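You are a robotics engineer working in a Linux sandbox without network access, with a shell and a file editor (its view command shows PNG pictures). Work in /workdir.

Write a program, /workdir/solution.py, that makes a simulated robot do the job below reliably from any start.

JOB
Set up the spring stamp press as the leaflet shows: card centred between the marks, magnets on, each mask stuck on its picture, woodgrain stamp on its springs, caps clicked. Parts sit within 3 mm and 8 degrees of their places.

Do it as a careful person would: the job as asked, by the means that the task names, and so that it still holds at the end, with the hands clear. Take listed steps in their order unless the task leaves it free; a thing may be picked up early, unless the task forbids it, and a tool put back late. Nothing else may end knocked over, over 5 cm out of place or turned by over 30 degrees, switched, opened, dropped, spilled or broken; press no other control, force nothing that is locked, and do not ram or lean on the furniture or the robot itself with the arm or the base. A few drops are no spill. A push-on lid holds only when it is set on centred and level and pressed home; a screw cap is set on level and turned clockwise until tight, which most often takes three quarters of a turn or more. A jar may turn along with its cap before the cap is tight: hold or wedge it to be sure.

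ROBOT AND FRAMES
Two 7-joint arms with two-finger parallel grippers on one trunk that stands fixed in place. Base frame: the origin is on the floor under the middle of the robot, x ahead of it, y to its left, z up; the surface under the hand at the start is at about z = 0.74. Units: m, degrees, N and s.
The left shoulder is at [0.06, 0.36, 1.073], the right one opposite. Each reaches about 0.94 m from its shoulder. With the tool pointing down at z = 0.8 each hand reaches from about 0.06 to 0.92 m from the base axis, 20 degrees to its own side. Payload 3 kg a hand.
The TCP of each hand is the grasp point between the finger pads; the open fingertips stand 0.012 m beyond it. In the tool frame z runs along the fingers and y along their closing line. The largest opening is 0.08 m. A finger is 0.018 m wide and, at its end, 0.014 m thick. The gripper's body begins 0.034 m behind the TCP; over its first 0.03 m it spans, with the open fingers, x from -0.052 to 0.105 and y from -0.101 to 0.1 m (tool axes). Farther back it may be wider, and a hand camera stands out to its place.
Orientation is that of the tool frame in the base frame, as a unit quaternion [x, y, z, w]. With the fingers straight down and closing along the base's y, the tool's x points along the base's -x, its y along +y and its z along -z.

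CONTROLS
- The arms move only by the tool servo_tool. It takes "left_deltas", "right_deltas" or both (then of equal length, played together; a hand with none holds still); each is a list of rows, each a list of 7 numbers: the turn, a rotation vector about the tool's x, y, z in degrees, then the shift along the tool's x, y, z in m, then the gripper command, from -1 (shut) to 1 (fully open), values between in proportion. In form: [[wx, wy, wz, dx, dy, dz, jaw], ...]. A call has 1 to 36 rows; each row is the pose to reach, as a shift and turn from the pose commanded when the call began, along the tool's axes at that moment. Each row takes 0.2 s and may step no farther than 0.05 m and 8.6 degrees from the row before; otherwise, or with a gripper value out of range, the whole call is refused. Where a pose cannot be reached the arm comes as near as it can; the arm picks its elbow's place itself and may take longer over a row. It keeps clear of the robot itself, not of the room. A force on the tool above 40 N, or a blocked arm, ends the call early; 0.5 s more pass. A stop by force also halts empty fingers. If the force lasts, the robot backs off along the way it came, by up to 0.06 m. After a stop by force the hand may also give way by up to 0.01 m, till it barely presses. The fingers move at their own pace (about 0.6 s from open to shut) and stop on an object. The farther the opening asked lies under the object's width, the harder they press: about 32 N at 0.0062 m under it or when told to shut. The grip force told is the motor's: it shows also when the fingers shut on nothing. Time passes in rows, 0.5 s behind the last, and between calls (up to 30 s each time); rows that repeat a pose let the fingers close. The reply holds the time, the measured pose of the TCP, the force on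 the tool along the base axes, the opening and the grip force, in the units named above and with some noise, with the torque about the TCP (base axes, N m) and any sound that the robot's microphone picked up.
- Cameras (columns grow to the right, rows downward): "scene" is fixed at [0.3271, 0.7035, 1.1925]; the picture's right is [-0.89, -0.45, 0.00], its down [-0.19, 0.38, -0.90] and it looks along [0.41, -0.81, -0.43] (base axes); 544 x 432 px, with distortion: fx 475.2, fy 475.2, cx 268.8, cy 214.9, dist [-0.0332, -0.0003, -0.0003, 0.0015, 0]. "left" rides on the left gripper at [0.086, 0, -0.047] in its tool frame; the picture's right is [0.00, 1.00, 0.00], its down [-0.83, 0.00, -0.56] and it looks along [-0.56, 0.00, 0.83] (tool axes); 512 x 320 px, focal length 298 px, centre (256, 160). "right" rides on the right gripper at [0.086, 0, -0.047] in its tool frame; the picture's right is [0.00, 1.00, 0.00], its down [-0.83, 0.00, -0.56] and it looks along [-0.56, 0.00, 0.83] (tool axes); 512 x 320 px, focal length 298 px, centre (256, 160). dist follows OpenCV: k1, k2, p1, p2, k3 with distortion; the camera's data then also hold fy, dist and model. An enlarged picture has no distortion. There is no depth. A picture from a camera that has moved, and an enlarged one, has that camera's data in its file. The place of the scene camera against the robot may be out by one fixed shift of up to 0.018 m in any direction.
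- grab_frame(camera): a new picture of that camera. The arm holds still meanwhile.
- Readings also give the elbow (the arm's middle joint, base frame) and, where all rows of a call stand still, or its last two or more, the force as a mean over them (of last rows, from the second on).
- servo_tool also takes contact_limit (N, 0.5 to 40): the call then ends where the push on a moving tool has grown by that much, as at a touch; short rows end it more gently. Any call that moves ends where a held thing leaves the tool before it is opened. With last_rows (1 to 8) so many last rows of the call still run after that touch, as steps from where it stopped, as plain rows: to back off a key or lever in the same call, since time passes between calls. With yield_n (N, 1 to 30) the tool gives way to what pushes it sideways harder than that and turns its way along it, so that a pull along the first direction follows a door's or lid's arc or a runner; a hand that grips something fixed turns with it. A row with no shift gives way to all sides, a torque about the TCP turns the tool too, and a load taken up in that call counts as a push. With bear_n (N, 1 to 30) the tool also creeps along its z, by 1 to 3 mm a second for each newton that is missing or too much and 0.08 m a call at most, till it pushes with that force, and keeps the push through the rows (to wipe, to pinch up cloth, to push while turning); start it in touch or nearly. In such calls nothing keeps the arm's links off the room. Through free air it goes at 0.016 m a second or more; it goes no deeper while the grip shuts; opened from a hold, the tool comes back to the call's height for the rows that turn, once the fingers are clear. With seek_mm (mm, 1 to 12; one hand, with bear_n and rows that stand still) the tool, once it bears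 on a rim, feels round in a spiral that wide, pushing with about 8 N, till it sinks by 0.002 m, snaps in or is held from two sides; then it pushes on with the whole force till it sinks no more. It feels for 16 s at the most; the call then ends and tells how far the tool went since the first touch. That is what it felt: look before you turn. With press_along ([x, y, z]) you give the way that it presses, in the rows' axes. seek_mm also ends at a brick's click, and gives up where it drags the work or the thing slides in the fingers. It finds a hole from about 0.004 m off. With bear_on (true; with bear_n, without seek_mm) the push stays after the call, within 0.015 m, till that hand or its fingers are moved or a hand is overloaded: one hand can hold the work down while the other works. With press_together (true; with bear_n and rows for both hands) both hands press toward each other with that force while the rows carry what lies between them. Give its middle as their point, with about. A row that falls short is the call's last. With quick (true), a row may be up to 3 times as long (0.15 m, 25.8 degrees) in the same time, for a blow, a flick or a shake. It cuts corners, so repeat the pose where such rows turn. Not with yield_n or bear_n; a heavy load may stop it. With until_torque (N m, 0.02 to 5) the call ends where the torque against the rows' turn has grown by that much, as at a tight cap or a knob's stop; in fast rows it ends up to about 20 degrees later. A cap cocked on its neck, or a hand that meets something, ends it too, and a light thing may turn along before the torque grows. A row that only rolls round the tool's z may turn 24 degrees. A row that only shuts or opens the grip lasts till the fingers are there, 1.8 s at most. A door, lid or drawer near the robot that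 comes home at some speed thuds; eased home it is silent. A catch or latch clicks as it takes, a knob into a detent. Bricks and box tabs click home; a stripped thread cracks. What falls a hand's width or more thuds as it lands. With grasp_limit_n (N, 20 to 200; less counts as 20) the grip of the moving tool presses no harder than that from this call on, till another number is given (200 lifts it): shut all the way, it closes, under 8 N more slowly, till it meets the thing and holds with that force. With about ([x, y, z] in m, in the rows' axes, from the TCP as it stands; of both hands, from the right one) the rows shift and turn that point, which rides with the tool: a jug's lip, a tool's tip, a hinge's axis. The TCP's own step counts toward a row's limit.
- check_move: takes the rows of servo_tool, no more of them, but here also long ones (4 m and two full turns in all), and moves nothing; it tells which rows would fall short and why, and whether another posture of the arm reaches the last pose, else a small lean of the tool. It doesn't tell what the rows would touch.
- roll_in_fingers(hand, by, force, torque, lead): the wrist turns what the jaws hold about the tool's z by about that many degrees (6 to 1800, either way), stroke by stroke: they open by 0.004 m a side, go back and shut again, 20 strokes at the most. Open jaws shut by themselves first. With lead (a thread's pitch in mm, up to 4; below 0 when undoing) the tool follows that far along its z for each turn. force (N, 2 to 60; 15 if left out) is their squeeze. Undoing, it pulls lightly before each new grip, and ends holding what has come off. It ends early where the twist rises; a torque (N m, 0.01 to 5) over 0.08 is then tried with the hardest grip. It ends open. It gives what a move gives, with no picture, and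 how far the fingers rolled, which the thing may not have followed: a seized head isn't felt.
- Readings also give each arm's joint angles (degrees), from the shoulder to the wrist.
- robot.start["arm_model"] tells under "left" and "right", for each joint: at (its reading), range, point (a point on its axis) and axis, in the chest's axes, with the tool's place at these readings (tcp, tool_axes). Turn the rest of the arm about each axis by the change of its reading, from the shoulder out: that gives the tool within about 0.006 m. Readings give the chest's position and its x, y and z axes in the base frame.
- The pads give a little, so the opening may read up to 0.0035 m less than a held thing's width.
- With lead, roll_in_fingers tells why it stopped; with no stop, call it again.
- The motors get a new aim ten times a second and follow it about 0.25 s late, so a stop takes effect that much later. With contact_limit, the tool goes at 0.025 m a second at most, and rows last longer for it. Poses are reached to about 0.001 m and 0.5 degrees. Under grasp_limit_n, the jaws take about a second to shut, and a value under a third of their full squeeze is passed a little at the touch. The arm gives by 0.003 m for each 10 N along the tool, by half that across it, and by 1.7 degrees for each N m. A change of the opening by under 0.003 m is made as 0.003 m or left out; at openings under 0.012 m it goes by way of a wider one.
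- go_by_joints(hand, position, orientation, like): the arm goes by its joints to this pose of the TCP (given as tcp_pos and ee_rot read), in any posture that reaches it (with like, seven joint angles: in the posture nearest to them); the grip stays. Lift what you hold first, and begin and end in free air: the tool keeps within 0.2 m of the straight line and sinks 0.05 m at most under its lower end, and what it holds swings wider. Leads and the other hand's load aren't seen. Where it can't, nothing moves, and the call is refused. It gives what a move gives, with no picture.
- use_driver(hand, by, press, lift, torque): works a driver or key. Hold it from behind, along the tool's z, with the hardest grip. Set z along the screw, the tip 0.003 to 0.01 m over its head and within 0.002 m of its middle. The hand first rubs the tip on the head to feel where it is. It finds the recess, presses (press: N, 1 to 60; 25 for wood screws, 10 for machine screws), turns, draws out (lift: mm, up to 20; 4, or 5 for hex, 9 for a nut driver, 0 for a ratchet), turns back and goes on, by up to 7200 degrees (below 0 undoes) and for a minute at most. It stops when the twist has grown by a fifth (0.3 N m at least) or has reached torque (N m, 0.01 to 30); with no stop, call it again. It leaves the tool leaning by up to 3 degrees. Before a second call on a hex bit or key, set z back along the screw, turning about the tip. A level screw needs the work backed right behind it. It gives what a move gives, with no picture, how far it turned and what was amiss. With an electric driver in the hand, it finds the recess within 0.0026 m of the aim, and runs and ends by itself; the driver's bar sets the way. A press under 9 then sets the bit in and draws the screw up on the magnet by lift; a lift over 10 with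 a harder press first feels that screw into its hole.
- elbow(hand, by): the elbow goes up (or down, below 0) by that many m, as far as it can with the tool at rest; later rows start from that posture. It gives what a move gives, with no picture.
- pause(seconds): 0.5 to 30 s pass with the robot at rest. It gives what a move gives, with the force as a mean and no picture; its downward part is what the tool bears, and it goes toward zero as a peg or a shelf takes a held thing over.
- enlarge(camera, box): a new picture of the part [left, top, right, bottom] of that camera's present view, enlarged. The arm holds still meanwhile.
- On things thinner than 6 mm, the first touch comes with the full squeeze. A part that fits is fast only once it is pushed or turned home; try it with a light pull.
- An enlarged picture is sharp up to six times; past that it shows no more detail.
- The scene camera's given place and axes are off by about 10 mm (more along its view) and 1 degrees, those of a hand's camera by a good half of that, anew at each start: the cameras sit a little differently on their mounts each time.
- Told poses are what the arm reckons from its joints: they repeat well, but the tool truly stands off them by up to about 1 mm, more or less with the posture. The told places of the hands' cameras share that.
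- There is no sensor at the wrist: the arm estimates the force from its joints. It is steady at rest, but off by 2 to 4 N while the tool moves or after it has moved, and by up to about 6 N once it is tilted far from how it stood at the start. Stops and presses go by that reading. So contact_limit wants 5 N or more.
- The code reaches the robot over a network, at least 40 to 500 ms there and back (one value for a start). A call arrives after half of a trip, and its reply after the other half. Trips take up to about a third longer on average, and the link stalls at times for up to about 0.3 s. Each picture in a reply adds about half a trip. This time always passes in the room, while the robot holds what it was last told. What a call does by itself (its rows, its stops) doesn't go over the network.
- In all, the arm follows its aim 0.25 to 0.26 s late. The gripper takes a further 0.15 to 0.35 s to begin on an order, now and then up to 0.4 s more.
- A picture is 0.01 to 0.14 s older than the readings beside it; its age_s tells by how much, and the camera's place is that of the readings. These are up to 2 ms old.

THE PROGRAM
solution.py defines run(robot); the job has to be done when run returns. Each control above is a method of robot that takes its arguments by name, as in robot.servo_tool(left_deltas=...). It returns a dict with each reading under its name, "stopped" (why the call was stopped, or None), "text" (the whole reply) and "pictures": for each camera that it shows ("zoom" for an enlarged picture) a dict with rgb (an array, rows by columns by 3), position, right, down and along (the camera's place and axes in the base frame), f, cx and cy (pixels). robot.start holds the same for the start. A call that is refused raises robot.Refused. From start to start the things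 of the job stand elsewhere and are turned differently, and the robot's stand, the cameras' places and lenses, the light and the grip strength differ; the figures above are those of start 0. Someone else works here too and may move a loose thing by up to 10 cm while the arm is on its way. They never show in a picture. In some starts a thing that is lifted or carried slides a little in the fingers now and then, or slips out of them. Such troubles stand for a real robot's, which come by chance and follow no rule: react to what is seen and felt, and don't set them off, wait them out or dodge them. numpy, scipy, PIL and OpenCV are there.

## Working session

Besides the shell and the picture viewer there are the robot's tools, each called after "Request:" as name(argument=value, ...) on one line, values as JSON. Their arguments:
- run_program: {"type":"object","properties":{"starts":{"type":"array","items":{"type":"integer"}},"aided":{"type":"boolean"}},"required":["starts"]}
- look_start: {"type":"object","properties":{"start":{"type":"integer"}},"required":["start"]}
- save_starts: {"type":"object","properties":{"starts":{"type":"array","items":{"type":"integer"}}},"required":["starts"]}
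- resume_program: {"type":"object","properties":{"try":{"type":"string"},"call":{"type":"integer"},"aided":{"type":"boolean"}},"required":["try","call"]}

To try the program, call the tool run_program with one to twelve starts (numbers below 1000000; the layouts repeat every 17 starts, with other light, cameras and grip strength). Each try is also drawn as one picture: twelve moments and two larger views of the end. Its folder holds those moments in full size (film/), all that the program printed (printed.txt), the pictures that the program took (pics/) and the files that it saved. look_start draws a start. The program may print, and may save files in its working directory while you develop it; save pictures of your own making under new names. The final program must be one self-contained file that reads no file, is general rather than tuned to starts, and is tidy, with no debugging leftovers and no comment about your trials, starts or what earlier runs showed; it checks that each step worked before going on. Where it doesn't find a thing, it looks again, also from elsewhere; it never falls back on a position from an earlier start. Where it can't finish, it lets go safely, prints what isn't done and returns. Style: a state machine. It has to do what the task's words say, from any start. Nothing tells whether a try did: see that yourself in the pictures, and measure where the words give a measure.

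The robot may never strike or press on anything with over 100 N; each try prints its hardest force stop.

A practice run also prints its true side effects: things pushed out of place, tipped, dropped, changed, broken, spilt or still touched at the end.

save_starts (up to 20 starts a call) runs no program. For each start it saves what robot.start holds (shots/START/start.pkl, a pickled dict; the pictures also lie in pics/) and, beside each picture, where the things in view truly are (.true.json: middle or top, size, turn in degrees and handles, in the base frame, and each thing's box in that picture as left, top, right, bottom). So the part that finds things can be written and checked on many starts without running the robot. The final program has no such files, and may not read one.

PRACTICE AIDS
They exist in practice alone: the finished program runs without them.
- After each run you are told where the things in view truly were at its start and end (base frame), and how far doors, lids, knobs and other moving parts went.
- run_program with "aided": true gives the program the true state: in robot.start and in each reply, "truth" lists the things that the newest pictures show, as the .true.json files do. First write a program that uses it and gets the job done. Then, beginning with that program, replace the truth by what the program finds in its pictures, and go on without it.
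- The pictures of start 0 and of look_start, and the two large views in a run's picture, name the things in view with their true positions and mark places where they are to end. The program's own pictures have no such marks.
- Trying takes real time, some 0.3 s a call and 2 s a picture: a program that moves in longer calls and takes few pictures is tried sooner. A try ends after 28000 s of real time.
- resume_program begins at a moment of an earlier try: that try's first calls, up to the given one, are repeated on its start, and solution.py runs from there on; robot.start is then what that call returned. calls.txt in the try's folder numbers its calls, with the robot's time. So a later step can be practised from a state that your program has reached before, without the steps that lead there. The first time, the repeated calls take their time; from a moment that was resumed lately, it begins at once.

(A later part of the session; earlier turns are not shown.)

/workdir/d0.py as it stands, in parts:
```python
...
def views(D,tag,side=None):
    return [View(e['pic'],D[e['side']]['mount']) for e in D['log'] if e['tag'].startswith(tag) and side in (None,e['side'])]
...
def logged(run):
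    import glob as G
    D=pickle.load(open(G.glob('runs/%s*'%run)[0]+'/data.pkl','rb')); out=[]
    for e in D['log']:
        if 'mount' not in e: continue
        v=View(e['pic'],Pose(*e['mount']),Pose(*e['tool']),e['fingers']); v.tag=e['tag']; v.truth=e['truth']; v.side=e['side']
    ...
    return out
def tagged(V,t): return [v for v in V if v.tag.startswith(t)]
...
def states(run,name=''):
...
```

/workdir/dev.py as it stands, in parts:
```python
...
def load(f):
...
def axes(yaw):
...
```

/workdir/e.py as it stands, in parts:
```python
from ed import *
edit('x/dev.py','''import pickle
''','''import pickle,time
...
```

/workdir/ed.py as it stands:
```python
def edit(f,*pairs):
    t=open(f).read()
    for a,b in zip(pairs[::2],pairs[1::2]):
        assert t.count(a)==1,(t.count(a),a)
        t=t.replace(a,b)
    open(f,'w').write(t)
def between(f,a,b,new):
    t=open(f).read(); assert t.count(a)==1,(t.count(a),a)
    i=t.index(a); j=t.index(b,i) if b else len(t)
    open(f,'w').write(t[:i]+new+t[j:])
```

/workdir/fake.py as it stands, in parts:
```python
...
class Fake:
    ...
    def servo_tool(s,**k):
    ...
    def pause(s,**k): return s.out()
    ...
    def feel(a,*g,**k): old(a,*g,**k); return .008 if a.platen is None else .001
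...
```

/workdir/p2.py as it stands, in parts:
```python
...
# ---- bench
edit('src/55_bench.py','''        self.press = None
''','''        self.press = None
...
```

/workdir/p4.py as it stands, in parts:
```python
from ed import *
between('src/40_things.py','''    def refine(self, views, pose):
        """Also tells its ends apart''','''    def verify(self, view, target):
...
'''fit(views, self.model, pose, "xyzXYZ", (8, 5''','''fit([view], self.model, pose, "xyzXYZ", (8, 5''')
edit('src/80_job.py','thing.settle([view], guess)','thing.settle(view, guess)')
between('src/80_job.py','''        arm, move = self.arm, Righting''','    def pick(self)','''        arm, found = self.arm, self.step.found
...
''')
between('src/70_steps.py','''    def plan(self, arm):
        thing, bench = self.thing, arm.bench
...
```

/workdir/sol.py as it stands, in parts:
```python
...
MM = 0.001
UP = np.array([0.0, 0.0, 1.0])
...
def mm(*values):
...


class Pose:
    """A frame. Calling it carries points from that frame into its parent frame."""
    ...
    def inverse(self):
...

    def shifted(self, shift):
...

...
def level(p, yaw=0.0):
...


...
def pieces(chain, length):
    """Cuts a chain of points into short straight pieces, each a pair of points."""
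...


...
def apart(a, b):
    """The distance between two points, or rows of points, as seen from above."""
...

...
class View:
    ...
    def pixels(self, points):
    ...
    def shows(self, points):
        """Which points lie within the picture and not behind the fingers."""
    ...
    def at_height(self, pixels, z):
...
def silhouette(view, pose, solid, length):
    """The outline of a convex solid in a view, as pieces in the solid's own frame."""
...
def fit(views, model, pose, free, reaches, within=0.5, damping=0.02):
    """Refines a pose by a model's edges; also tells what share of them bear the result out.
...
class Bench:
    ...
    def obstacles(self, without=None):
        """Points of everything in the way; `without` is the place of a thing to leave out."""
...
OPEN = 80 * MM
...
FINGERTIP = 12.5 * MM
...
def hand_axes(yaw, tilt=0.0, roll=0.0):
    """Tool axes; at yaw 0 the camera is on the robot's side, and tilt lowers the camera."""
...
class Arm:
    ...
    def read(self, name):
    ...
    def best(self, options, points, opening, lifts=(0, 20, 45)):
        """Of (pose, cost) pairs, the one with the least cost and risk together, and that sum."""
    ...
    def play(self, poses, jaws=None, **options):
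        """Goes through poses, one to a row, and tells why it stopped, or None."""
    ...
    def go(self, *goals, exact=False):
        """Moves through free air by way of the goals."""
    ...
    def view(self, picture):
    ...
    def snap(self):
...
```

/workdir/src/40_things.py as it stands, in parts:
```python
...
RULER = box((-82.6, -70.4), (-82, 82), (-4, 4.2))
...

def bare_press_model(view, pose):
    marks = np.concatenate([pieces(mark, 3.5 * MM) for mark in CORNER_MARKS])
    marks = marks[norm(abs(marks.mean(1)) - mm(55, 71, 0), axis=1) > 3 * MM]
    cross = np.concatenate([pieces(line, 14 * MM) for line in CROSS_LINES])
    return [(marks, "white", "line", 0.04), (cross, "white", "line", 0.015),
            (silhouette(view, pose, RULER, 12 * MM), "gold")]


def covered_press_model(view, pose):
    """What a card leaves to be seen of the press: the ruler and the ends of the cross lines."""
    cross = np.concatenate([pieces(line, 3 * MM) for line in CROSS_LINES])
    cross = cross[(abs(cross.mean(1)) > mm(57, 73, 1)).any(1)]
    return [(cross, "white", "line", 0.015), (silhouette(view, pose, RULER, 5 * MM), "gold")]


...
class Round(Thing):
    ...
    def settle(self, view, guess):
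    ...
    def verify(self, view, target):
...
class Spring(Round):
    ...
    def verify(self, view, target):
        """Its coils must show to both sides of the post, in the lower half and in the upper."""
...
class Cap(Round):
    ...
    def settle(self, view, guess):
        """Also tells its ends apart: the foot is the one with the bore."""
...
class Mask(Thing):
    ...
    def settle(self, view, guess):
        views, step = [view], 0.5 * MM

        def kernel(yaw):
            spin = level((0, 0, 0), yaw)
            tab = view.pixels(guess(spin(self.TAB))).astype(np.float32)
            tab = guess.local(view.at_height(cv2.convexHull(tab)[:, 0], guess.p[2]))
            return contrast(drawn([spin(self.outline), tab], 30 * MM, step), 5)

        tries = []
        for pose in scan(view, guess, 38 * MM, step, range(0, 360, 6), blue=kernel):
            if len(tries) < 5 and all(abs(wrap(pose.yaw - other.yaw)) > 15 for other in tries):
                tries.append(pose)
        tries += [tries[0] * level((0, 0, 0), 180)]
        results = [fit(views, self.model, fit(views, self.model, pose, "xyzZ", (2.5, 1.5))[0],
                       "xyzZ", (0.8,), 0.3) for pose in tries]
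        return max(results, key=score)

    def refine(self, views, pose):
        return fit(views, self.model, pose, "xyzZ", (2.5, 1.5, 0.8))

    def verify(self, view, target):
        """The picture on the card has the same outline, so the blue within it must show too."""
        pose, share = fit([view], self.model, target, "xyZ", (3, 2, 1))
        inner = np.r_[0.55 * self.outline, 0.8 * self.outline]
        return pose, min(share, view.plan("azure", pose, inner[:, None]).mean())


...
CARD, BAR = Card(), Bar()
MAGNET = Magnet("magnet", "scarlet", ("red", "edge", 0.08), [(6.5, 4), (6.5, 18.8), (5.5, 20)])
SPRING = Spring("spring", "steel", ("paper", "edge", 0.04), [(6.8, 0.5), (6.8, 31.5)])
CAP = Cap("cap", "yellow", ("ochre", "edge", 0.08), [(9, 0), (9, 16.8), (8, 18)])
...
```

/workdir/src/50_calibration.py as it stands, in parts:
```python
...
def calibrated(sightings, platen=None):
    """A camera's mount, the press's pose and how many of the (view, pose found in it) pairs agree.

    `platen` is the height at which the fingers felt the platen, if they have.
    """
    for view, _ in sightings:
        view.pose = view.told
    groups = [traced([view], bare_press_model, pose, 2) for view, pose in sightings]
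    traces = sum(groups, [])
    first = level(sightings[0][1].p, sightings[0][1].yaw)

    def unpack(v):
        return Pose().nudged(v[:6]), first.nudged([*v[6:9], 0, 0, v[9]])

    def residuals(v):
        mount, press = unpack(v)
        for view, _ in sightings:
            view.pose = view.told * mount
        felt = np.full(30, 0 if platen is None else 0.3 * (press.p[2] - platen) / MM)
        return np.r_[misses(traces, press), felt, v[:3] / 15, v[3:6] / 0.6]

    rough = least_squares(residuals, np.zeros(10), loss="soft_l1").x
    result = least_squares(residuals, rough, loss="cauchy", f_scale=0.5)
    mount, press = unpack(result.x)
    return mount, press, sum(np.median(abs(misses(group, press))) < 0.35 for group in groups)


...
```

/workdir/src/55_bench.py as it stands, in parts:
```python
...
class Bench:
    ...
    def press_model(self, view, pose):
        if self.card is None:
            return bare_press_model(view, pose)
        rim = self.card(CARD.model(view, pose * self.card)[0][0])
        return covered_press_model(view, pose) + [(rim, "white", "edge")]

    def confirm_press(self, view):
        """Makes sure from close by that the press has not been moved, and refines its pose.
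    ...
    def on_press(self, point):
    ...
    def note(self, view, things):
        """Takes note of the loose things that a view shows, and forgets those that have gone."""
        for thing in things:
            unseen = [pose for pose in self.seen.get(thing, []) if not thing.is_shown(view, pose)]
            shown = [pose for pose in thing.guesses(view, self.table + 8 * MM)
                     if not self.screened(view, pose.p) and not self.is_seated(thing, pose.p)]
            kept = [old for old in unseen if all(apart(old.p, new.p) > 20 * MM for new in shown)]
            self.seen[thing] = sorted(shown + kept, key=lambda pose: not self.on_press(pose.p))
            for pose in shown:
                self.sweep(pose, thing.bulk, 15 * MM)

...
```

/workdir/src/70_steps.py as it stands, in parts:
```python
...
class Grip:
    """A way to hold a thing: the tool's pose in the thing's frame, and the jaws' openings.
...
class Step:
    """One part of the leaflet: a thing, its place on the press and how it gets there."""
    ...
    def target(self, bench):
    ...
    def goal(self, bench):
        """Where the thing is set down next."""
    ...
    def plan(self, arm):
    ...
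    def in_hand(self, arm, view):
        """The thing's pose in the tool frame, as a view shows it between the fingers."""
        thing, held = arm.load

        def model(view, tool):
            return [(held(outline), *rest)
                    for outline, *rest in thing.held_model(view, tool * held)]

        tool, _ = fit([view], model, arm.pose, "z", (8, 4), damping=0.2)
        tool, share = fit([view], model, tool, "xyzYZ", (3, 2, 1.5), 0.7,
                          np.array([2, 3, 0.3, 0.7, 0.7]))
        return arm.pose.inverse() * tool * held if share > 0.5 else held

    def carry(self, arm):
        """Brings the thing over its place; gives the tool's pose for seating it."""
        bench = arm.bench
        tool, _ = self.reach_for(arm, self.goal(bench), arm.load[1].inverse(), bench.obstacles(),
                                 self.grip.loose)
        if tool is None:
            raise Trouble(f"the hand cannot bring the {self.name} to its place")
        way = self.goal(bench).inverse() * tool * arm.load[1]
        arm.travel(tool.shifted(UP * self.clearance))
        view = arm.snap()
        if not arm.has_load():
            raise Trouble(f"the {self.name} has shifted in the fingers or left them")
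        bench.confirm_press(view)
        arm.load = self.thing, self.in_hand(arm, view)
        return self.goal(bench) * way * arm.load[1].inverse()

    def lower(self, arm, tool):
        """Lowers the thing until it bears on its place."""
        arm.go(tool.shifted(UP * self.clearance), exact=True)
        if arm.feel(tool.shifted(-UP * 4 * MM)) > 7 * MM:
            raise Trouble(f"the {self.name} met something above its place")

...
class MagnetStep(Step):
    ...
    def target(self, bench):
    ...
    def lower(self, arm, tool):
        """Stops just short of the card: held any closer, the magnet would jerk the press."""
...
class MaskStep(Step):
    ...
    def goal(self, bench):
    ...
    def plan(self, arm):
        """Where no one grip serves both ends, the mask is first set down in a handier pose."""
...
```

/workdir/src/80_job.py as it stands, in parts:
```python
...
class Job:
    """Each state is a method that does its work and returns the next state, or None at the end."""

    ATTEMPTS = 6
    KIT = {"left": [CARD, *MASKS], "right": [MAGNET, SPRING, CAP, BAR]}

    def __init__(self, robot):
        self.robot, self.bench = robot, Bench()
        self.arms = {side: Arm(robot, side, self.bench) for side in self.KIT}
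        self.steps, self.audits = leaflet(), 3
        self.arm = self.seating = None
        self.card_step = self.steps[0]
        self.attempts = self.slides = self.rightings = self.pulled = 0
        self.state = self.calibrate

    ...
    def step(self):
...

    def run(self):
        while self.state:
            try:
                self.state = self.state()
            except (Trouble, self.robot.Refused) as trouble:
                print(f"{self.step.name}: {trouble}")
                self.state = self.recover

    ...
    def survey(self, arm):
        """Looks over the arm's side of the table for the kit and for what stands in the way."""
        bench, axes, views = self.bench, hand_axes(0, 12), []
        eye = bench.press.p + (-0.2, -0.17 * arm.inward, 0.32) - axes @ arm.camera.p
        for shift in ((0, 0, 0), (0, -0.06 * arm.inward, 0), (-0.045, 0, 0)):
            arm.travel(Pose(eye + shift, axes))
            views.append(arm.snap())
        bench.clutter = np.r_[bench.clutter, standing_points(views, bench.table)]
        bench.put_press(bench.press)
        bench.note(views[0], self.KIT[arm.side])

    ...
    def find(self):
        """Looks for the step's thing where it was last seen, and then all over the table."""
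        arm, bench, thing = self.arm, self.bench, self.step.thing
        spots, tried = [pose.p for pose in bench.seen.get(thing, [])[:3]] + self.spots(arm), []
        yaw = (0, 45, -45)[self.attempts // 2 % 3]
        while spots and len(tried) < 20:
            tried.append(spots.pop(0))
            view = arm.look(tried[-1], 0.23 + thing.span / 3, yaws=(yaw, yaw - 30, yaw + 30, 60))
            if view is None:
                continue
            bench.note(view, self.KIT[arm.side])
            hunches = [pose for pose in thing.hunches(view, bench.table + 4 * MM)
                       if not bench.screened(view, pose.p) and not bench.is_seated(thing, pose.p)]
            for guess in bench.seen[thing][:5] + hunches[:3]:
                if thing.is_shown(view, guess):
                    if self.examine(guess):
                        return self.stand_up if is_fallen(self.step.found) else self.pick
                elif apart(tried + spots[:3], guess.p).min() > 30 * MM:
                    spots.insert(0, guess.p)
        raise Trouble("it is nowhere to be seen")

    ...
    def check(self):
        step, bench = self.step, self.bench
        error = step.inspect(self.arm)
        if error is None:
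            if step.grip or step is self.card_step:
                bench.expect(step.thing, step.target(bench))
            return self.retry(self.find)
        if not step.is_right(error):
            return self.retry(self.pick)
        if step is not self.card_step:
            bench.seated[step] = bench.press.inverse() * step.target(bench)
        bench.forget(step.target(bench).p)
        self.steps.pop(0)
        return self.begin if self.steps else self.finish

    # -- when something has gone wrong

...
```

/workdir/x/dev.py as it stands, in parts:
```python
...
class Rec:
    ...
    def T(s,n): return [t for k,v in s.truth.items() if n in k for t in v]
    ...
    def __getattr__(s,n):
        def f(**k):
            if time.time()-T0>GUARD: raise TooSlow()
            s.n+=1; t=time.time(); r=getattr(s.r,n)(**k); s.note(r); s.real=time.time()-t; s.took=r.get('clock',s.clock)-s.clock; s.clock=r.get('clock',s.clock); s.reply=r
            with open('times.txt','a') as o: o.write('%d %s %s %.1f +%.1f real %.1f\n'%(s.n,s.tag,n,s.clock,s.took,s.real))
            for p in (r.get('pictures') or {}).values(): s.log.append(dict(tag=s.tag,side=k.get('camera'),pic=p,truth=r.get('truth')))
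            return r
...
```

View /workdir/v/a.png

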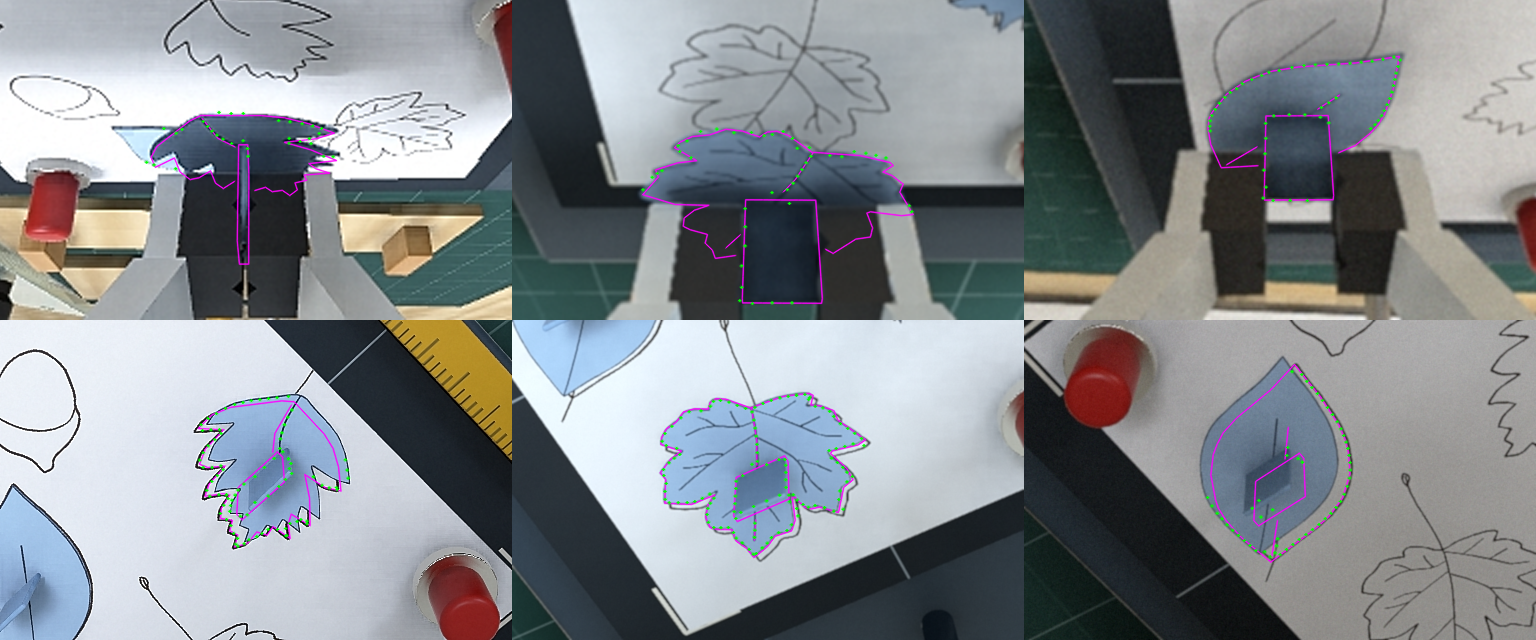

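```bash
cd /workdir && cat > p1.py <<'E'
from ed import *
f='src/40_things.py'
edit(f,'''def bare_press_model(view, pose):
''','''def ruler_outline(view, pose, length):
    """All of it but its foot on the side of the platen, which hides it."""
    rim = silhouette(view, pose, RULER, length)
    return rim[(rim[..., 2].min(1) > 0) | (rim[..., 0].mean(1) < -76 * MM)], "gold"


def bare_press_model(view, pose):
''','''(silhouette(view, pose, RULER, 12 * MM), "gold")]''','ruler_outline(view, pose, 12 * MM)]',
'(silhouette(view, pose, RULER, 5 * MM), "gold")]','ruler_outline(view, pose, 5 * MM)]',
'''        return max(results, key=score)

    def refine(self, views, pose):
        return fit(views, self.model, pose, "xyzZ", (2.5''','''        pose, share = max(results, key=score)
        return level(view.at_height(view.pixels(pose.p), max(pose.p[2], guess.p[2])), pose.yaw), share

    def refine(self, views, pose):
        return fit(views, self.model, pose, "xyzZ", (2.5''',
'''        pose, share = fit([view], self.model, target, "xyZ", (3, 2, 1))
        inner = np.r_[0.55 * self.outline, 0.8 * self.outline]
        return pose, min(share, view.plan("azure", pose, inner[:, None]).mean())
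''','''        guess, _ = self.settle(view, target)
        guess = level(view.at_height(view.pixels(guess.p), target.p[2]), guess.yaw)
        pose, share = max((fit([view], self.model, start, "xyZ", (1.5, 1)) for start in (target, guess)),
                          key=score)
        inner = np.r_[0.55 * self.outline, 0.8 * self.outline]
        return pose, min(share, view.plan("azure", pose, inner[:, None]).mean())
''')
edit('src/50_calibration.py','< 0.35 for group','< 0.9 for group')
f='src/55_bench.py'
edit(f,'''        return covered_press_model(view, pose) + [(rim, "white", "edge")]
''','''        covered = [step.thing for step in self.seated]
        pictures = [(self.card(pieces(mask.outline + mask.place, 4 * MM)), "dark", "line", 0.04)
                    for mask in MASKS if mask not in covered]
        return covered_press_model(view, pose) + [(rim, "white", "edge"), *pictures]
''','''        """Takes note of the loose things that a view shows, and forgets those that have gone."""
''','''        """Takes note of the loose things that a view shows, and forgets those that have gone."""
''')
f='src/70_steps.py'
edit(f,'''        bench.confirm_press(view)
        arm.load''','''        if bench.on_press(self.goal(bench).p):
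            bench.confirm_press(view)
        arm.load''')
f='src/80_job.py'
edit(f,'''    KIT = {"left": [CARD, *MASKS], "right": [MAGNET, SPRING, CAP, BAR]}
''','','for side in self.KIT}','for side in ("left", "right")}',
'bench.note(views[0], self.KIT[arm.side])','bench.note(views[0], self.wanted(arm))',
'bench.note(view, self.KIT[arm.side])','bench.note(view, self.wanted(arm))',
'''    def run(self):
''','''    def wanted(self, arm):
        """The things that this arm has still to put in place."""
        return list(dict.fromkeys(step.thing for step in self.steps if step.side == arm.side))

    def run(self):
''','''        self.steps.pop(0)
''','''        self.steps.pop(0)
        if step.thing not in self.wanted(self.arm):
            bench.seen.pop(step.thing, None)
''')
E
python3 p1.py && ./build && cat > t37.py <<'E'
from d0 import *
for s in (4,6,7,10,11,13,14):
    run='042_start%d'%s; V=logged(run); S=list(states(run)); 
    for m in MASKS:
        cv=[v for v in tagged(V,'carry:'+m.name) if v.shows(v.press.p[None]+mm(0,0,0)).any() or apart(v.tool.p,v.press.p)<.1]; ck=tagged(V,'check:'+m.name)
        Js=[i for i,J in enumerate(S[:-1]) if J.steps and J.step.name==m.name and J.file.endswith('check_card') and not J.step.layover]
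        if not cv or not ck or not Js: continue
        v=cv[0]; J=S[Js[0]]; b=J.bench
        class A: pose=v.tool; load=(m,v.load)
        h=Step.in_hand(None,A,v); b0=[K for K in S[:Js[0]] if K.file.endswith('carry')][-1].bench
        q,sh=fit([v],b0.press_model,b0.press,"xyZ",(4,2,1.5),.7,damping=1)
        tg=J.step.target(S[Js[0]+1].bench); k=[k for k in ck if k.shows(tg.p[None])[0]]; k=k[-1] if J.attempts else k[0]; t=time.time(); p,s2=m.verify(k,tg); t=time.time()-t
        f=lambda p:'(%4.1f %4.1f %4.1f y%4.1f t%.1f)'%(*p.p*1e3,p.yaw,p.tilt)
        print(s,m.name[:5],'hand',f(v.load.inverse()*h),'oldconf',f(b0.press.inverse()*b.press)[:10],'new',f(b0.press.inverse()*q)[:10],'%.2f'%sh,'final',f(tg.inverse()*p)[:10],'%.2f %.1fs'%(s2,t))
E
python3 t37.py
```

```text
4 beech hand ( 0.3  0.1  0.4 y 3.7 t1.2) oldconf (-0.2  0.3 new (-0.2  0.1 0.86 final ( 0.3 -0.3 0.94 0.5s
4 birch hand (-0.4 -0.2 -0.3 y-1.3 t0.1) oldconf ( 0.4  0.4 new ( 0.2  0.2 0.99 final ( 0.6 -0.1 0.90 0.5s
4 maple hand (-0.4 -0.2 -0.4 y 1.0 t0.2) oldconf ( 0.0  0.0 new ( 0.1 -0.2 0.86 final ( 0.4  0.5 0.83 0.5s
6 beech hand (-0.1  0.5  0.3 y 0.5 t0.4) oldconf (-0.0  0.2 new (-0.1  0.0 0.88 final ( 0.1  0.4 0.91 0.5s
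6 birch hand ( 1.4  0.0  0.6 y-0.1 t4.7) oldconf (-0.7  0.8 new (-1.0  0.8 0.83 final (-3.5  0.3 0.77 0.5s
6 maple hand (-0.2 -0.2 -0.5 y 0.3 t0.4) oldconf ( 0.1 -0.1 new (-0.4 -0.4 0.88 final ( 0.3 -0.2 0.84 0.5s
7 beech hand ( 0.5  0.4  0.5 y 0.7 t0.1) oldconf ( 0.2  0.1 new ( 0.2 -0.1 0.88 final ( 0.1 -0.3 0.87 0.5s
7 birch hand ( 0.0  0.0  0.0 y-0.0 t0.0) oldconf ( 0.5  0.1 new ( 0.1  0.1 0.93 final ( 0.6 -0.1 0.90 0.6s
7 maple hand (-0.0 -0.3 -0.3 y 1.0 t0.8) oldconf (-0.0  0.3 new ( 0.0  0.0 0.89 final ( 0.1 -0.2 0.91 0.5s
10 beech hand ( 0.4  0.0  0.5 y 1.1 t0.1) oldconf ( 1.2 -0.4 new ( 0.9 -0.7 0.84 final ( 0.7 -0.8 0.85 0.5s
10 birch hand ( 0.0  0.0  0.0 y-0.0 t0.0) oldconf (-0.4  0.2 new (-0.9  0.1 0.71 final (-0.6  1.5 0.77 0.5s
10 maple hand (-0.2 -0.4  0.1 y-0.4 t0.9) oldconf ( 0.0 -1.2 new (-0.1 -0.4 0.75 final ( 0.1 -2.2 0.82 0.6s
11 beech hand ( 0.1  0.3 -1.0 y-0.4 t0.4) oldconf (-0.4 -0.0 new (-0.7 -0.4 0.96 final (-0.7 -0.4 0.86 0.5s
11 birch hand ( 0.0  0.0  0.0 y-0.0 t0.0) oldconf (-0.5 -0.3 new (-0.6 -0.3 0.95 final (-1.1  0.7 0.83 0.5s
11 maple hand ( 0.2  0.6 -0.8 y-0.3 t1.4) oldconf (-0.3 -0.3 new (-0.2 -0.5 0.93 final ( 0.1 -0.4 0.85 0.6s
13 beech hand (-0.5  1.2 -5.3 y 0.5 t0.1) oldconf ( 0.6 -1.0 new ( 0.3 -1.2 0.84 final ( 1.3 -3.6 0.70 0.6s
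13 birch hand ( 0.0  0.0  0.0 y-0.0 t0.0) oldconf (-0.7  1.2 new (-1.0  1.2 0.77 final (-1.2  0.3 0.81 0.6s
14 beech hand (-0.1  0.1  0.7 y-0.0 t0.4) oldconf ( 0.4  0.1 new ( 0.1 -0.1 0.91 final ( 0.6 -0.5 0.89 0.5s
14 birch hand ( 0.0  0.0  0.0 y 0.0 t0.0) oldconf (-0.5  0.8 new (-1.0  0.7 0.84 final (-0.4  0.2 0.86 0.6s
14 maple hand (-0.1 -0.2 -0.8 y-0.1 t0.6) oldconf (-0.2  0.1 new (-0.1 -0.1 0.92 final ( 0.4  0.3 0.87 0.6s
```

```bash
cd /workdir && cat > p1.py <<'E'
from ed import *
f='src/70_steps.py'
edit(f,'np.array([2, 3, 0.3, 0.7, 0.7])','np.array([3, 3, 0.3, 2, 0.7])',
'''    def lower(self, arm, tool):
        """Lowers the thing until it bears on its place."""
        arm.go(tool.shifted(UP * self.clearance), exact=True)
        if arm.feel(tool.shifted(-UP * 4 * MM)) > 7 * MM:
''','''    def lower(self, arm, tool):
        """Lowers the thing until it bears on its place."""
        arm.go(tool.shifted(UP * self.clearance), exact=True)
        if arm.feel(tool.shifted(-UP * 4 * MM)) > 13 * MM:
''')
edit('x/dev.py','''            for p in (r.get('pictures')''','''            if 'right_elbow' in r:
                with open('joints.txt','a') as o: o.write('%d %s | %s %s | %s %s\\n'%(s.n,s.tag,r['left_elbow'],r['left_joint angles'],r['right_elbow'],r['right_joint angles']))
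            for p in (r.get('pictures')''')
E
python3 p1.py; cat > x/e8.py <<'E'
GUARD=1500
def _pat(self,arm):
    robot=arm.robot; rng=np.random.default_rng(); out=open('taps.txt','w'); b=arm.bench
    def cost(): arm.reading=robot.pause(seconds=.5); return robot.real/max(robot.took,.1)
    def where():
        v=arm.snap(); T=[t for t in robot.last if self.name in t['name']]
        return '(%.0f %.0f y%.0f)'%(*np.array(T[0]['centre'][:2])*1e3,T[0]['yaw']) if T else '?'
    tg=self.target(b); top=tg*Pose(mm(0,0,16.4)); pts=b.obstacles(); last=cost()
    def pose(kind,off):
        opts=[]
        ways=[(y,0) for y in (90,270)] if kind=='across' else list(itertools.product((0,180),self.TILTS))
        for yaw,tilt in ways:
            if kind=='sheet': tool=tg*Grip(0,yaw,tilt).pose
            else: tool=top*Pose(axes=hand_axes(yaw,tilt))*Pose(mm(9*np.sign(tilt),off,0)+(0,0,FINGERTIP)).inverse()
            opts.append((tool,abs(tilt)/10))
        return arm.best(opts,pts,.009 if kind=='sheet' else 0)[0]
    kinds=['along','across','sheet']; rng.shuffle(kinds)
    for kind in itertools.cycle(kinds):
        if pose(kind,0) is None: continue
        arm.jaw=.009 if kind=='sheet' else 0; t0=pose(kind,0); hi=Pose((*t0.p[:2],top.p[2]+FINGERTIP+.008),t0.axes)
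        arm.go(Pose((*arm.pose.p[:2],hi.p[2]),arm.pose.axes),hi); print('#',kind,'tilt %.0f'%(180-t0.tilt),where(),file=out)
        for n in range(8):
            off=rng.choice([0,3]); tool=pose(kind,off) or t0; d=rng.choice([1,1.7,2.5,3.5,5]); rate=rng.choice([4,1,.35])
            arm.play([tool.shifted(UP*z*MM) for z in (2,0,-min(d,2),-d,-d)]); F=arm.read('ft_force')[2]; dz=(arm.pose.p[2]-tool.p[2])*1e3
            zs=list(np.arange(-d+rate,1.2,rate))+[2.5]
            base=arm.aim; arm.reading=robot.servo_tool(left_deltas=[[0,0,0,*map(float,base.axes.T@(UP*(z+d)*MM)),float(2*arm.jaw/OPEN-1)] for z in zs]); arm.aim=tool.shifted(UP*2.5*MM)
            F-=arm.read('ft_force')[2]; c=cost(); print(kind,round(180-tool.tilt),off,d,rate,'%.1f %.1f %.1f %.1f'%(F,dz,last,c),file=out,flush=True); last=c
MaskStep.pat=_pat
E
./build x/dev.py x/log.py x/e8.py; N=300 timeout 400 python3 fake.py 039_start9 2>&1 | tail -5 | cut -c1-300
```

```text
calib !the press do not agree recov calib !the press do not agree recov calib !the press do not agree recov SKIP card begin find pick carry !no longer where it was recov calib !the press do not agree recov calib !the press do not agree recov SKIP far magnet begin OK !ss is not where it was recov cal
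```

Request:
run_program(starts=[12,15,16,0,2,5,9,3], aided=true)

```text
start 12: the program ran to its end; ended at 818 s after 455 calls; force stops 0; side effects: none; picture: runs/043_start12/film.png
truly, at the start (base frame, m): spring stamp press middle [0.661, 0.013, 0.773], turned -90.0 degrees; stamped card panel middle [0.54, 0.236, 0.764], turned -104.0 degrees; blue maple mask middle [0.768, 0.208, 0.756], turned -114.0 degrees; blue birch mask middle [0.779, 0.303, 0.756], turned -69.0 degrees; blue beech mask middle [0.769, 0.256, 0.756], turned -84.0 degrees; blue large acorn mask middle [0.719, 0.287, 0.756], turned -109.0 degrees; blue small acorn mask middle [0.713, 0.227, 0.756], turned -84.0 degrees; woodgrain stamp bar middle [0.555, -0.136, 0.776], turned -86.0 degrees; coil spring middle [0.588, -0.231, 0.764], turned -75.0 degrees; red knob magnet middle [0.481, -0.259, 0.758], turned -75.0 degrees; coil spring middle [0.602, -0.283, 0.764], turned -75.0 degrees; red knob magnet middle [0.495, -0.311, 0.758], turned -75.0 degrees; yellow post cap middle [0.546, -0.227, 0.757], turned 58.0 degrees; yellow post cap middle [0.549, -0.297, 0.757], turned -75.0 degrees; acorn cut-out middle [0.655, 0.392, 0.769], turned -90.0 degrees; stamp rest middle [0.555, -0.136, 0.75], turned -86.0 degrees
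truly, at the end (base frame, m): spring stamp press middle [0.66, 0.013, 0.773], turned -90.0 degrees; stamped card panel middle [0.662, 0.008, 0.756], turned -88.0 degrees; blue maple mask middle [0.768, 0.208, 0.756], turned -114.0 degrees; blue birch mask middle [0.779, 0.303, 0.756], turned -69.0 degrees; blue beech mask middle [0.649, -0.022, 0.765], turned -90.0 degrees; blue large acorn mask middle [0.719, 0.287, 0.756], turned -109.0 degrees; blue small acorn mask middle [0.713, 0.227, 0.756], turned -84.0 degrees; woodgrain stamp bar middle [0.555, -0.136, 0.776], turned -86.0 degrees; coil spring middle [0.588, -0.231, 0.764], turned -75.0 degrees; red knob magnet middle [0.606, -0.03, 0.767], turned -84.0 degrees; coil spring middle [0.602, -0.283, 0.764], turned -75.0 degrees; red knob magnet middle [0.715, 0.056, 0.767], turned 2.0 degrees; yellow post cap middle [0.546, -0.227, 0.757], turned 58.0 degrees; yellow post cap middle [0.549, -0.297, 0.757], turned -75.0 degrees; stamp rest middle [0.555, -0.136, 0.75], turned -86.0 degrees; card rest middle [0.538, 0.237, 0.752], turned -104.0 degrees

start 15: the program ran to its end; ended at 852 s after 518 calls; force stops 2, the hardest at 48 N; side effects: none; picture: runs/043_start15/film.png
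truly, at the start (base frame, m): spring stamp press middle [0.661, 0.035, 0.773], turned -85.0 degrees; stamped card panel middle [0.552, 0.235, 0.764], turned -90.0 degrees; blue maple mask middle [0.783, 0.191, 0.756], turned -112.0 degrees; blue birch mask middle [0.789, 0.287, 0.756], turned -67.0 degrees; blue beech mask middle [0.782, 0.239, 0.756], turned -82.0 degrees; blue large acorn mask middle [0.713, 0.255, 0.755], turned -41.0 degrees; blue small acorn mask middle [0.717, 0.195, 0.755], turned -170.0 degrees; woodgrain stamp bar middle [0.662, -0.149, 0.776], turned -92.0 degrees; coil spring middle [0.686, -0.243, 0.764], turned -95.0 degrees; red knob magnet middle [0.576, -0.234, 0.758], turned -95.0 degrees; coil spring middle [0.682, -0.296, 0.764], turned -95.0 degrees; red knob magnet middle [0.593, -0.281, 0.758], turned 34.0 degrees; yellow post cap middle [0.618, -0.238, 0.757], turned -82.0 degrees; yellow post cap middle [0.627, -0.292, 0.757], turned -95.0 degrees; peg board middle [0.629, -0.265, 0.75], turned -95.0 degrees; stamp rest middle [0.662, -0.149, 0.75], turned -92.0 degrees
truly, at the end (base frame, m): spring stamp press middle [0.661, 0.035, 0.773], turned -85.0 degrees; stamped card panel middle [0.67, 0.026, 0.756], turned -83.0 degrees; blue maple mask middle [0.783, 0.191, 0.756], turned -112.0 degrees; blue birch mask middle [0.789, 0.287, 0.756], turned -67.0 degrees; blue beech mask middle [0.651, -0.007, 0.765], turned -83.0 degrees; blue large acorn mask middle [0.713, 0.255, 0.755], turned -41.0 degrees; blue small acorn mask middle [0.717, 0.195, 0.755], turned -170.0 degrees; woodgrain stamp bar middle [0.662, -0.149, 0.776], turned -92.0 degrees; coil spring middle [0.686, -0.243, 0.764], turned -95.0 degrees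; red knob magnet middle [0.711, 0.082, 0.767], turned 15.0 degrees; coil spring middle [0.682, -0.296, 0.764], turned -95.0 degrees; red knob magnet middle [0.611, -0.012, 0.767], turned 39.0 degrees; yellow post cap middle [0.618, -0.238, 0.757], turned -82.0 degrees; yellow post cap middle [0.627, -0.292, 0.757], turned -95.0 degrees; stamp rest middle [0.662, -0.149, 0.75], turned -92.0 degrees; card rest middle [0.56, 0.235, 0.752], turned -91.0 degrees

start 16: the program ran to its end; ended at 757 s after 470 calls; force stops 6, the hardest at 47 N; side effects: sp mask beech is still touched; picture: runs/043_start16/film.png
truly, at the start (base frame, m): spring stamp press middle [0.661, 0.043, 0.773], turned -92.0 degrees; stamped card panel middle [0.57, 0.265, 0.764], turned -82.0 degrees; blue maple mask middle [0.769, 0.192, 0.756], turned -114.0 degrees; blue birch mask middle [0.78, 0.288, 0.756], turned -69.0 degrees; blue beech mask middle [0.77, 0.24, 0.756], turned -84.0 degrees; blue large acorn mask middle [0.72, 0.272, 0.756], turned -109.0 degrees; blue small acorn mask middle [0.715, 0.212, 0.756], turned -84.0 degrees; woodgrain stamp bar middle [0.622, -0.128, 0.776], turned -89.0 degrees; coil spring middle [0.738, -0.255, 0.764], turned -77.0 degrees; red knob magnet middle [0.612, -0.28, 0.758], turned -66.0 degrees; coil spring middle [0.732, -0.313, 0.764], turned -150.0 degrees; red knob magnet middle [0.629, -0.347, 0.758], turned -178.0 degrees; yellow post cap middle [0.669, -0.266, 0.757], turned 173.0 degrees; yellow post cap middle [0.697, -0.32, 0.757], turned -77.0 degrees; peg board middle [0.691, -0.294, 0.75], turned -77.0 degrees; stamp rest middle [0.622, -0.128, 0.75], turned -89.0 degrees
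truly, at the end (base frame, m): spring stamp press middle [0.66, 0.043, 0.773], turned -92.0 degrees; stamped card panel middle [0.666, 0.035, 0.756], turned -92.0 degrees; blue maple mask middle [0.769, 0.192, 0.756], turned -114.0 degrees; blue birch mask middle [0.78, 0.288, 0.756], turned -69.0 degrees; blue beech mask middle [0.652, 0.0, 0.765], turned -92.0 degrees; blue large acorn mask middle [0.72, 0.272, 0.756], turned -109.0 degrees; blue small acorn mask middle [0.715, 0.212, 0.756], turned -84.0 degrees; woodgrain stamp bar middle [0.622, -0.128, 0.776], turned -89.0 degrees; coil spring middle [0.738, -0.255, 0.764], turned -77.0 degrees; red knob magnet middle [0.715, 0.082, 0.767], turned 21.0 degrees; coil spring middle [0.732, -0.313, 0.764], turned -150.0 degrees; red knob magnet middle [0.602, 0.002, 0.767], turned 180.0 degrees; yellow post cap middle [0.669, -0.266, 0.757], turned 173.0 degrees; yellow post cap middle [0.697, -0.32, 0.757], turned -77.0 degrees; stamp rest middle [0.622, -0.128, 0.75], turned -89.0 degrees; black mask tile middle [0.75, 0.238, 0.743], turned -94.0 degrees

start 0: the program ran to its end; ended at 811 s after 522 calls; force stops 0; side effects: sp mask beech is still touched; picture: runs/043_start0/film.png
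truly, at the start (base frame, m): spring stamp press middle [0.661, 0.039, 0.773], turned -93.0 degrees; stamped card panel middle [0.648, 0.239, 0.764], turned -120.0 degrees; blue maple mask middle [0.852, 0.18, 0.755], turned -123.0 degrees; blue birch mask middle [0.841, 0.291, 0.756], turned -57.0 degrees; blue beech mask middle [0.842, 0.243, 0.756], turned -72.0 degrees; blue large acorn mask middle [0.786, 0.263, 0.756], turned -97.0 degrees; blue small acorn mask middle [0.793, 0.204, 0.756], turned -72.0 degrees; woodgrain stamp bar middle [0.739, -0.128, 0.776], turned -84.0 degrees; coil spring middle [0.726, -0.242, 0.764], turned -68.0 degrees; red knob magnet middle [0.624, -0.283, 0.758], turned -68.0 degrees; coil spring middle [0.746, -0.293, 0.764], turned -68.0 degrees; red knob magnet middle [0.644, -0.333, 0.758], turned -68.0 degrees; yellow post cap middle [0.675, -0.262, 0.757], turned -68.0 degrees; yellow post cap middle [0.695, -0.313, 0.757], turned -68.0 degrees; acorn cut-out middle [0.705, 0.392, 0.769], turned -90.0 degrees; green beech leaf cut-out middle [0.775, 0.392, 0.787], turned -90.0 degrees
truly, at the end (base frame, m): spring stamp press middle [0.661, 0.039, 0.773], turned -93.0 degrees; stamped card panel middle [0.661, 0.034, 0.756], turned -93.0 degrees; blue maple mask middle [0.852, 0.179, 0.755], turned -123.0 degrees; blue birch mask middle [0.841, 0.291, 0.756], turned -57.0 degrees; blue beech mask middle [0.644, 0.005, 0.765], turned -94.0 degrees; blue large acorn mask middle [0.786, 0.263, 0.756], turned -97.0 degrees; blue small acorn mask middle [0.793, 0.203, 0.756], turned -72.0 degrees; woodgrain stamp bar middle [0.739, -0.128, 0.776], turned -84.0 degrees; coil spring middle [0.726, -0.242, 0.764], turned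 -68.0 degrees; red knob magnet middle [0.718, 0.078, 0.767], turned 4.0 degrees; red knob magnet middle [0.603, -0.001, 0.767], turned -71.0 degrees; yellow post cap middle [0.675, -0.262, 0.757], turned -68.0 degrees; yellow post cap middle [0.695, -0.313, 0.757], turned -68.0 degrees; stamp rest middle [0.739, -0.128, 0.75], turned -84.0 degrees; card rest middle [0.655, 0.236, 0.752], turned -120.0 degrees; black mask tile middle [0.823, 0.236, 0.743], turned -82.0 degrees

start 2: the program ran to its end; ended at 1389 s after 769 calls; force stops 5, the hardest at 46 N; side effects: none; picture: runs/043_start2/film.png
truly, at the start (base frame, m): spring stamp press middle [0.705, -0.005, 0.773], turned -92.0 degrees; stamped card panel middle [0.591, 0.162, 0.764], turned -98.0 degrees; blue maple mask middle [0.826, 0.15, 0.756], turned -106.0 degrees; blue birch mask middle [0.823, 0.246, 0.756], turned -61.0 degrees; blue beech mask middle [0.821, 0.198, 0.756], turned -76.0 degrees; blue large acorn mask middle [0.767, 0.222, 0.756], turned -101.0 degrees; blue small acorn mask middle [0.769, 0.162, 0.756], turned -76.0 degrees; woodgrain stamp bar middle [0.548, -0.281, 0.759], turned 4.0 degrees; coil spring middle [0.817, -0.294, 0.764], turned -82.0 degrees; red knob magnet middle [0.708, -0.31, 0.758], turned -82.0 degrees; coil spring middle [0.837, -0.35, 0.764], turned 156.0 degrees; red knob magnet middle [0.716, -0.364, 0.758], turned -82.0 degrees; yellow post cap middle [0.744, -0.304, 0.757], turned -159.0 degrees; yellow post cap middle [0.771, -0.355, 0.757], turned -82.0 degrees; peg board middle [0.767, -0.329, 0.75], turned -82.0 degrees; stamp rest middle [0.71, -0.18, 0.75], turned -90.0 degrees
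truly, at the end (base frame, m): spring stamp press middle [0.705, -0.006, 0.773], turned -92.0 degrees; stamped card panel middle [0.717, -0.021, 0.756], turned -91.0 degrees; blue maple mask middle [0.827, 0.149, 0.756], turned -106.0 degrees; blue birch mask middle [0.824, 0.245, 0.756], turned -61.0 degrees; blue beech mask middle [0.7, -0.058, 0.765], turned -86.0 degrees; blue large acorn mask middle [0.767, 0.221, 0.756], turned -101.0 degrees; blue small acorn mask middle [0.77, 0.161, 0.756], turned -76.0 degrees; woodgrain stamp bar middle [0.548, -0.281, 0.759], turned 4.0 degrees; coil spring middle [0.817, -0.294, 0.764], turned -82.0 degrees; red knob magnet middle [0.761, 0.034, 0.767], turned -68.0 degrees; coil spring middle [0.837, -0.35, 0.764], turned 156.0 degrees; red knob magnet middle [0.648, -0.047, 0.767], turned -83.0 degrees; yellow post cap middle [0.744, -0.304, 0.757], turned -159.0 degrees; yellow post cap middle [0.771, -0.355, 0.757], turned -82.0 degrees; stamp rest middle [0.71, -0.18, 0.75], turned -90.0 degrees; card rest middle [0.599, 0.162, 0.752], turned -99.0 degrees

start 5: the program ran to its end; ended at 1005 s after 661 calls; force stops 2, the hardest at 42 N; side effects: sp card is still touched; picture: runs/043_start5/film.png
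truly, at the start (base frame, m): spring stamp press middle [0.666, 0.047, 0.773], turned -88.0 degrees; stamped card panel middle [0.62, 0.276, 0.764], turned -84.0 degrees; blue maple mask middle [0.804, 0.21, 0.756], turned -100.0 degrees; blue birch mask middle [0.792, 0.305, 0.756], turned -55.0 degrees; blue beech mask middle [0.794, 0.257, 0.756], turned -70.0 degrees; blue large acorn mask middle [0.738, 0.276, 0.756], turned -95.0 degrees; blue small acorn mask middle [0.746, 0.216, 0.756], turned -70.0 degrees; woodgrain stamp bar middle [0.692, -0.121, 0.776], turned -82.0 degrees; coil spring middle [0.728, -0.284, 0.764], turned -121.0 degrees; red knob magnet middle [0.634, -0.227, 0.758], turned -121.0 degrees; coil spring middle [0.7, -0.331, 0.764], turned -121.0 degrees; red knob magnet middle [0.606, -0.274, 0.758], turned -121.0 degrees; yellow post cap middle [0.681, -0.256, 0.757], turned -121.0 degrees; yellow post cap middle [0.648, -0.317, 0.757], turned -19.0 degrees; acorn cut-out middle [0.655, 0.392, 0.769], turned -90.0 degrees; acorn cut-out middle [0.585, 0.468, 0.769], turned -90.0 degrees
truly, at the end (base frame, m): spring stamp press middle [0.666, 0.047, 0.773], turned -88.0 degrees; stamped card panel middle [0.679, 0.035, 0.756], turned -87.0 degrees; blue maple mask middle [0.804, 0.209, 0.756], turned -100.0 degrees; blue birch mask middle [0.792, 0.304, 0.756], turned -55.0 degrees; blue beech mask middle [0.658, -0.071, 0.748], turned -91.0 degrees; blue large acorn mask middle [0.738, 0.275, 0.756], turned -95.0 degrees; blue small acorn mask middle [0.746, 0.215, 0.756], turned -70.0 degrees; woodgrain stamp bar middle [0.692, -0.121, 0.776], turned -82.0 degrees; coil spring middle [0.728, -0.284, 0.764], turned -121.0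 degrees; red knob magnet middle [0.614, 0.002, 0.767], turned -134.0 degrees; coil spring middle [0.7, -0.331, 0.764], turned -121.0 degrees; red knob magnet middle [0.72, 0.09, 0.767], turned -43.0 degrees; yellow post cap middle [0.681, -0.256, 0.757], turned -121.0 degrees; yellow post cap middle [0.648, -0.317, 0.757], turned -19.0 degrees; stamp rest middle [0.692, -0.121, 0.75], turned -82.0 degrees; card rest middle [0.628, 0.277, 0.752], turned -85.0 degrees
far magnet: the right arm was stopped: stopped in row 4 (right hand): the held thing left the tool; the commanded pose is now the measured one

start 9: the program ran to its end; ended at 1445 s after 960 calls; force stops 7, the hardest at 43 N; side effects: none; picture: runs/043_start9/film.png
truly, at the start (base frame, m): spring stamp press middle [0.716, -0.116, 0.773], turned -89.0 degrees; blue maple mask middle [0.83, 0.058, 0.756], turned -114.0 degrees; blue birch mask middle [0.846, 0.166, 0.755], turned 11.0 degrees; blue beech mask middle [0.831, 0.106, 0.756], turned -84.0 degrees; blue large acorn mask middle [0.781, 0.138, 0.756], turned -109.0 degrees; blue small acorn mask middle [0.775, 0.078, 0.756], turned -84.0 degrees; woodgrain stamp bar middle [0.841, -0.337, 0.76], turned -19.0 degrees; coil spring middle [0.712, -0.4, 0.764], turned -102.0 degrees; red knob magnet middle [0.605, -0.363, 0.758], turned 27.0 degrees; coil spring middle [0.7, -0.453, 0.764], turned -102.0 degrees; red knob magnet middle [0.593, -0.43, 0.758], turned -102.0 degrees; yellow post cap middle [0.644, -0.371, 0.757], turned -95.0 degrees; yellow post cap middle [0.647, -0.442, 0.757], turned -102.0 degrees; red maple leaf cut-out middle [0.615, 0.715, 0.784], turned -90.0 degrees; peg board middle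 [0.652, -0.415, 0.75], turned -102.0 degrees; stamp rest middle [0.71, -0.28, 0.75], turned -90.0 degrees
truly, at the end (base frame, m): spring stamp press middle [0.677, -0.116, 0.773], turned -89.0 degrees; stamped card panel middle [0.694, -0.135, 0.756], turned -86.0 degrees; blue maple mask middle [0.83, 0.058, 0.756], turned -114.0 degrees; blue birch mask middle [0.846, 0.166, 0.755], turned 11.0 degrees; blue beech mask middle [0.689, -0.162, 0.765], turned 2.0 degrees; blue large acorn mask middle [0.781, 0.138, 0.756], turned -109.0 degrees; blue small acorn mask middle [0.775, 0.078, 0.756], turned -84.0 degrees; woodgrain stamp bar middle [0.841, -0.337, 0.76], turned -19.0 degrees; coil spring middle [0.712, -0.4, 0.764], turned -102.0 degrees; red knob magnet middle [0.621, -0.159, 0.767], turned 28.0 degrees; coil spring middle [0.7, -0.453, 0.764], turned -102.0 degrees; red knob magnet middle [0.732, -0.074, 0.767], turned -11.0 degrees; yellow post cap middle [0.644, -0.371, 0.757], turned -95.0 degrees; yellow post cap middle [0.647, -0.442, 0.757], turned -102.0 degrees; stamp rest middle [0.71, -0.28, 0.75], turned -90.0 degrees; card rest middle [0.599, 0.108, 0.752], turned -82.0 degrees

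start 3: the program ran to its end; ended at 740 s after 368 calls; force stops 9, the hardest at 49 N; side effects: none; picture: runs/043_start3/film.png
truly, at the start (base frame, m): spring stamp press middle [0.66, 0.022, 0.773], turned -96.0 degrees; stamped card panel middle [0.583, 0.214, 0.764], turned -67.0 degrees; blue maple mask middle [0.823, 0.18, 0.756], turned -115.0 degrees; blue birch mask middle [0.834, 0.275, 0.756], turned -70.0 degrees; blue beech mask middle [0.824, 0.228, 0.756], turned -85.0 degrees; blue large acorn mask middle [0.774, 0.26, 0.756], turned -110.0 degrees; blue small acorn mask middle [0.768, 0.2, 0.756], turned -85.0 degrees; woodgrain stamp bar middle [0.697, -0.134, 0.776], turned -91.0 degrees; coil spring middle [0.793, -0.284, 0.764], turned -95.0 degrees; red knob magnet middle [0.719, -0.221, 0.758], turned -123.0 degrees; coil spring middle [0.782, -0.327, 0.764], turned -123.0 degrees; red knob magnet middle [0.69, -0.267, 0.758], turned -123.0 degrees; yellow post cap middle [0.765, -0.252, 0.757], turned -123.0 degrees; yellow post cap middle [0.717, -0.295, 0.757], turned -122.0 degrees; stamp rest middle [0.697, -0.134, 0.75], turned -91.0 degrees; peg board middle [0.751, -0.274, 0.75], turned -123.0 degrees
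truly, at the end (base frame, m): spring stamp press middle [0.66, 0.022, 0.773], turned -96.0 degrees; stamped card panel middle [0.664, 0.014, 0.756], turned -97.0 degrees; blue maple mask middle [0.823, 0.18, 0.756], turned -115.0 degrees; blue birch mask middle [0.834, 0.275, 0.756], turned -70.0 degrees; blue beech mask middle [0.652, -0.016, 0.765], turned -9.0 degrees; blue large acorn mask middle [0.774, 0.26, 0.756], turned -110.0 degrees; blue small acorn mask middle [0.768, 0.2, 0.756], turned -85.0 degrees; woodgrain stamp bar middle [0.697, -0.134, 0.776], turned -91.0 degrees; coil spring middle [0.793, -0.284, 0.764], turned -95.0 degrees; red knob magnet middle [0.602, -0.016, 0.767], turned -98.0 degrees; coil spring middle [0.782, -0.327, 0.764], turned -123.0 degrees; red knob magnet middle [0.721, 0.058, 0.767], turned -9.0 degrees; yellow post cap middle [0.717, -0.295, 0.757], turned -122.0 degrees; stamp rest middle [0.697, -0.134, 0.75], turned -91.0 degrees; card rest middle [0.591, 0.217, 0.752], turned -68.0 degrees; black mask tile middle [0.804, 0.225, 0.743], turned -95.0 degrees
```

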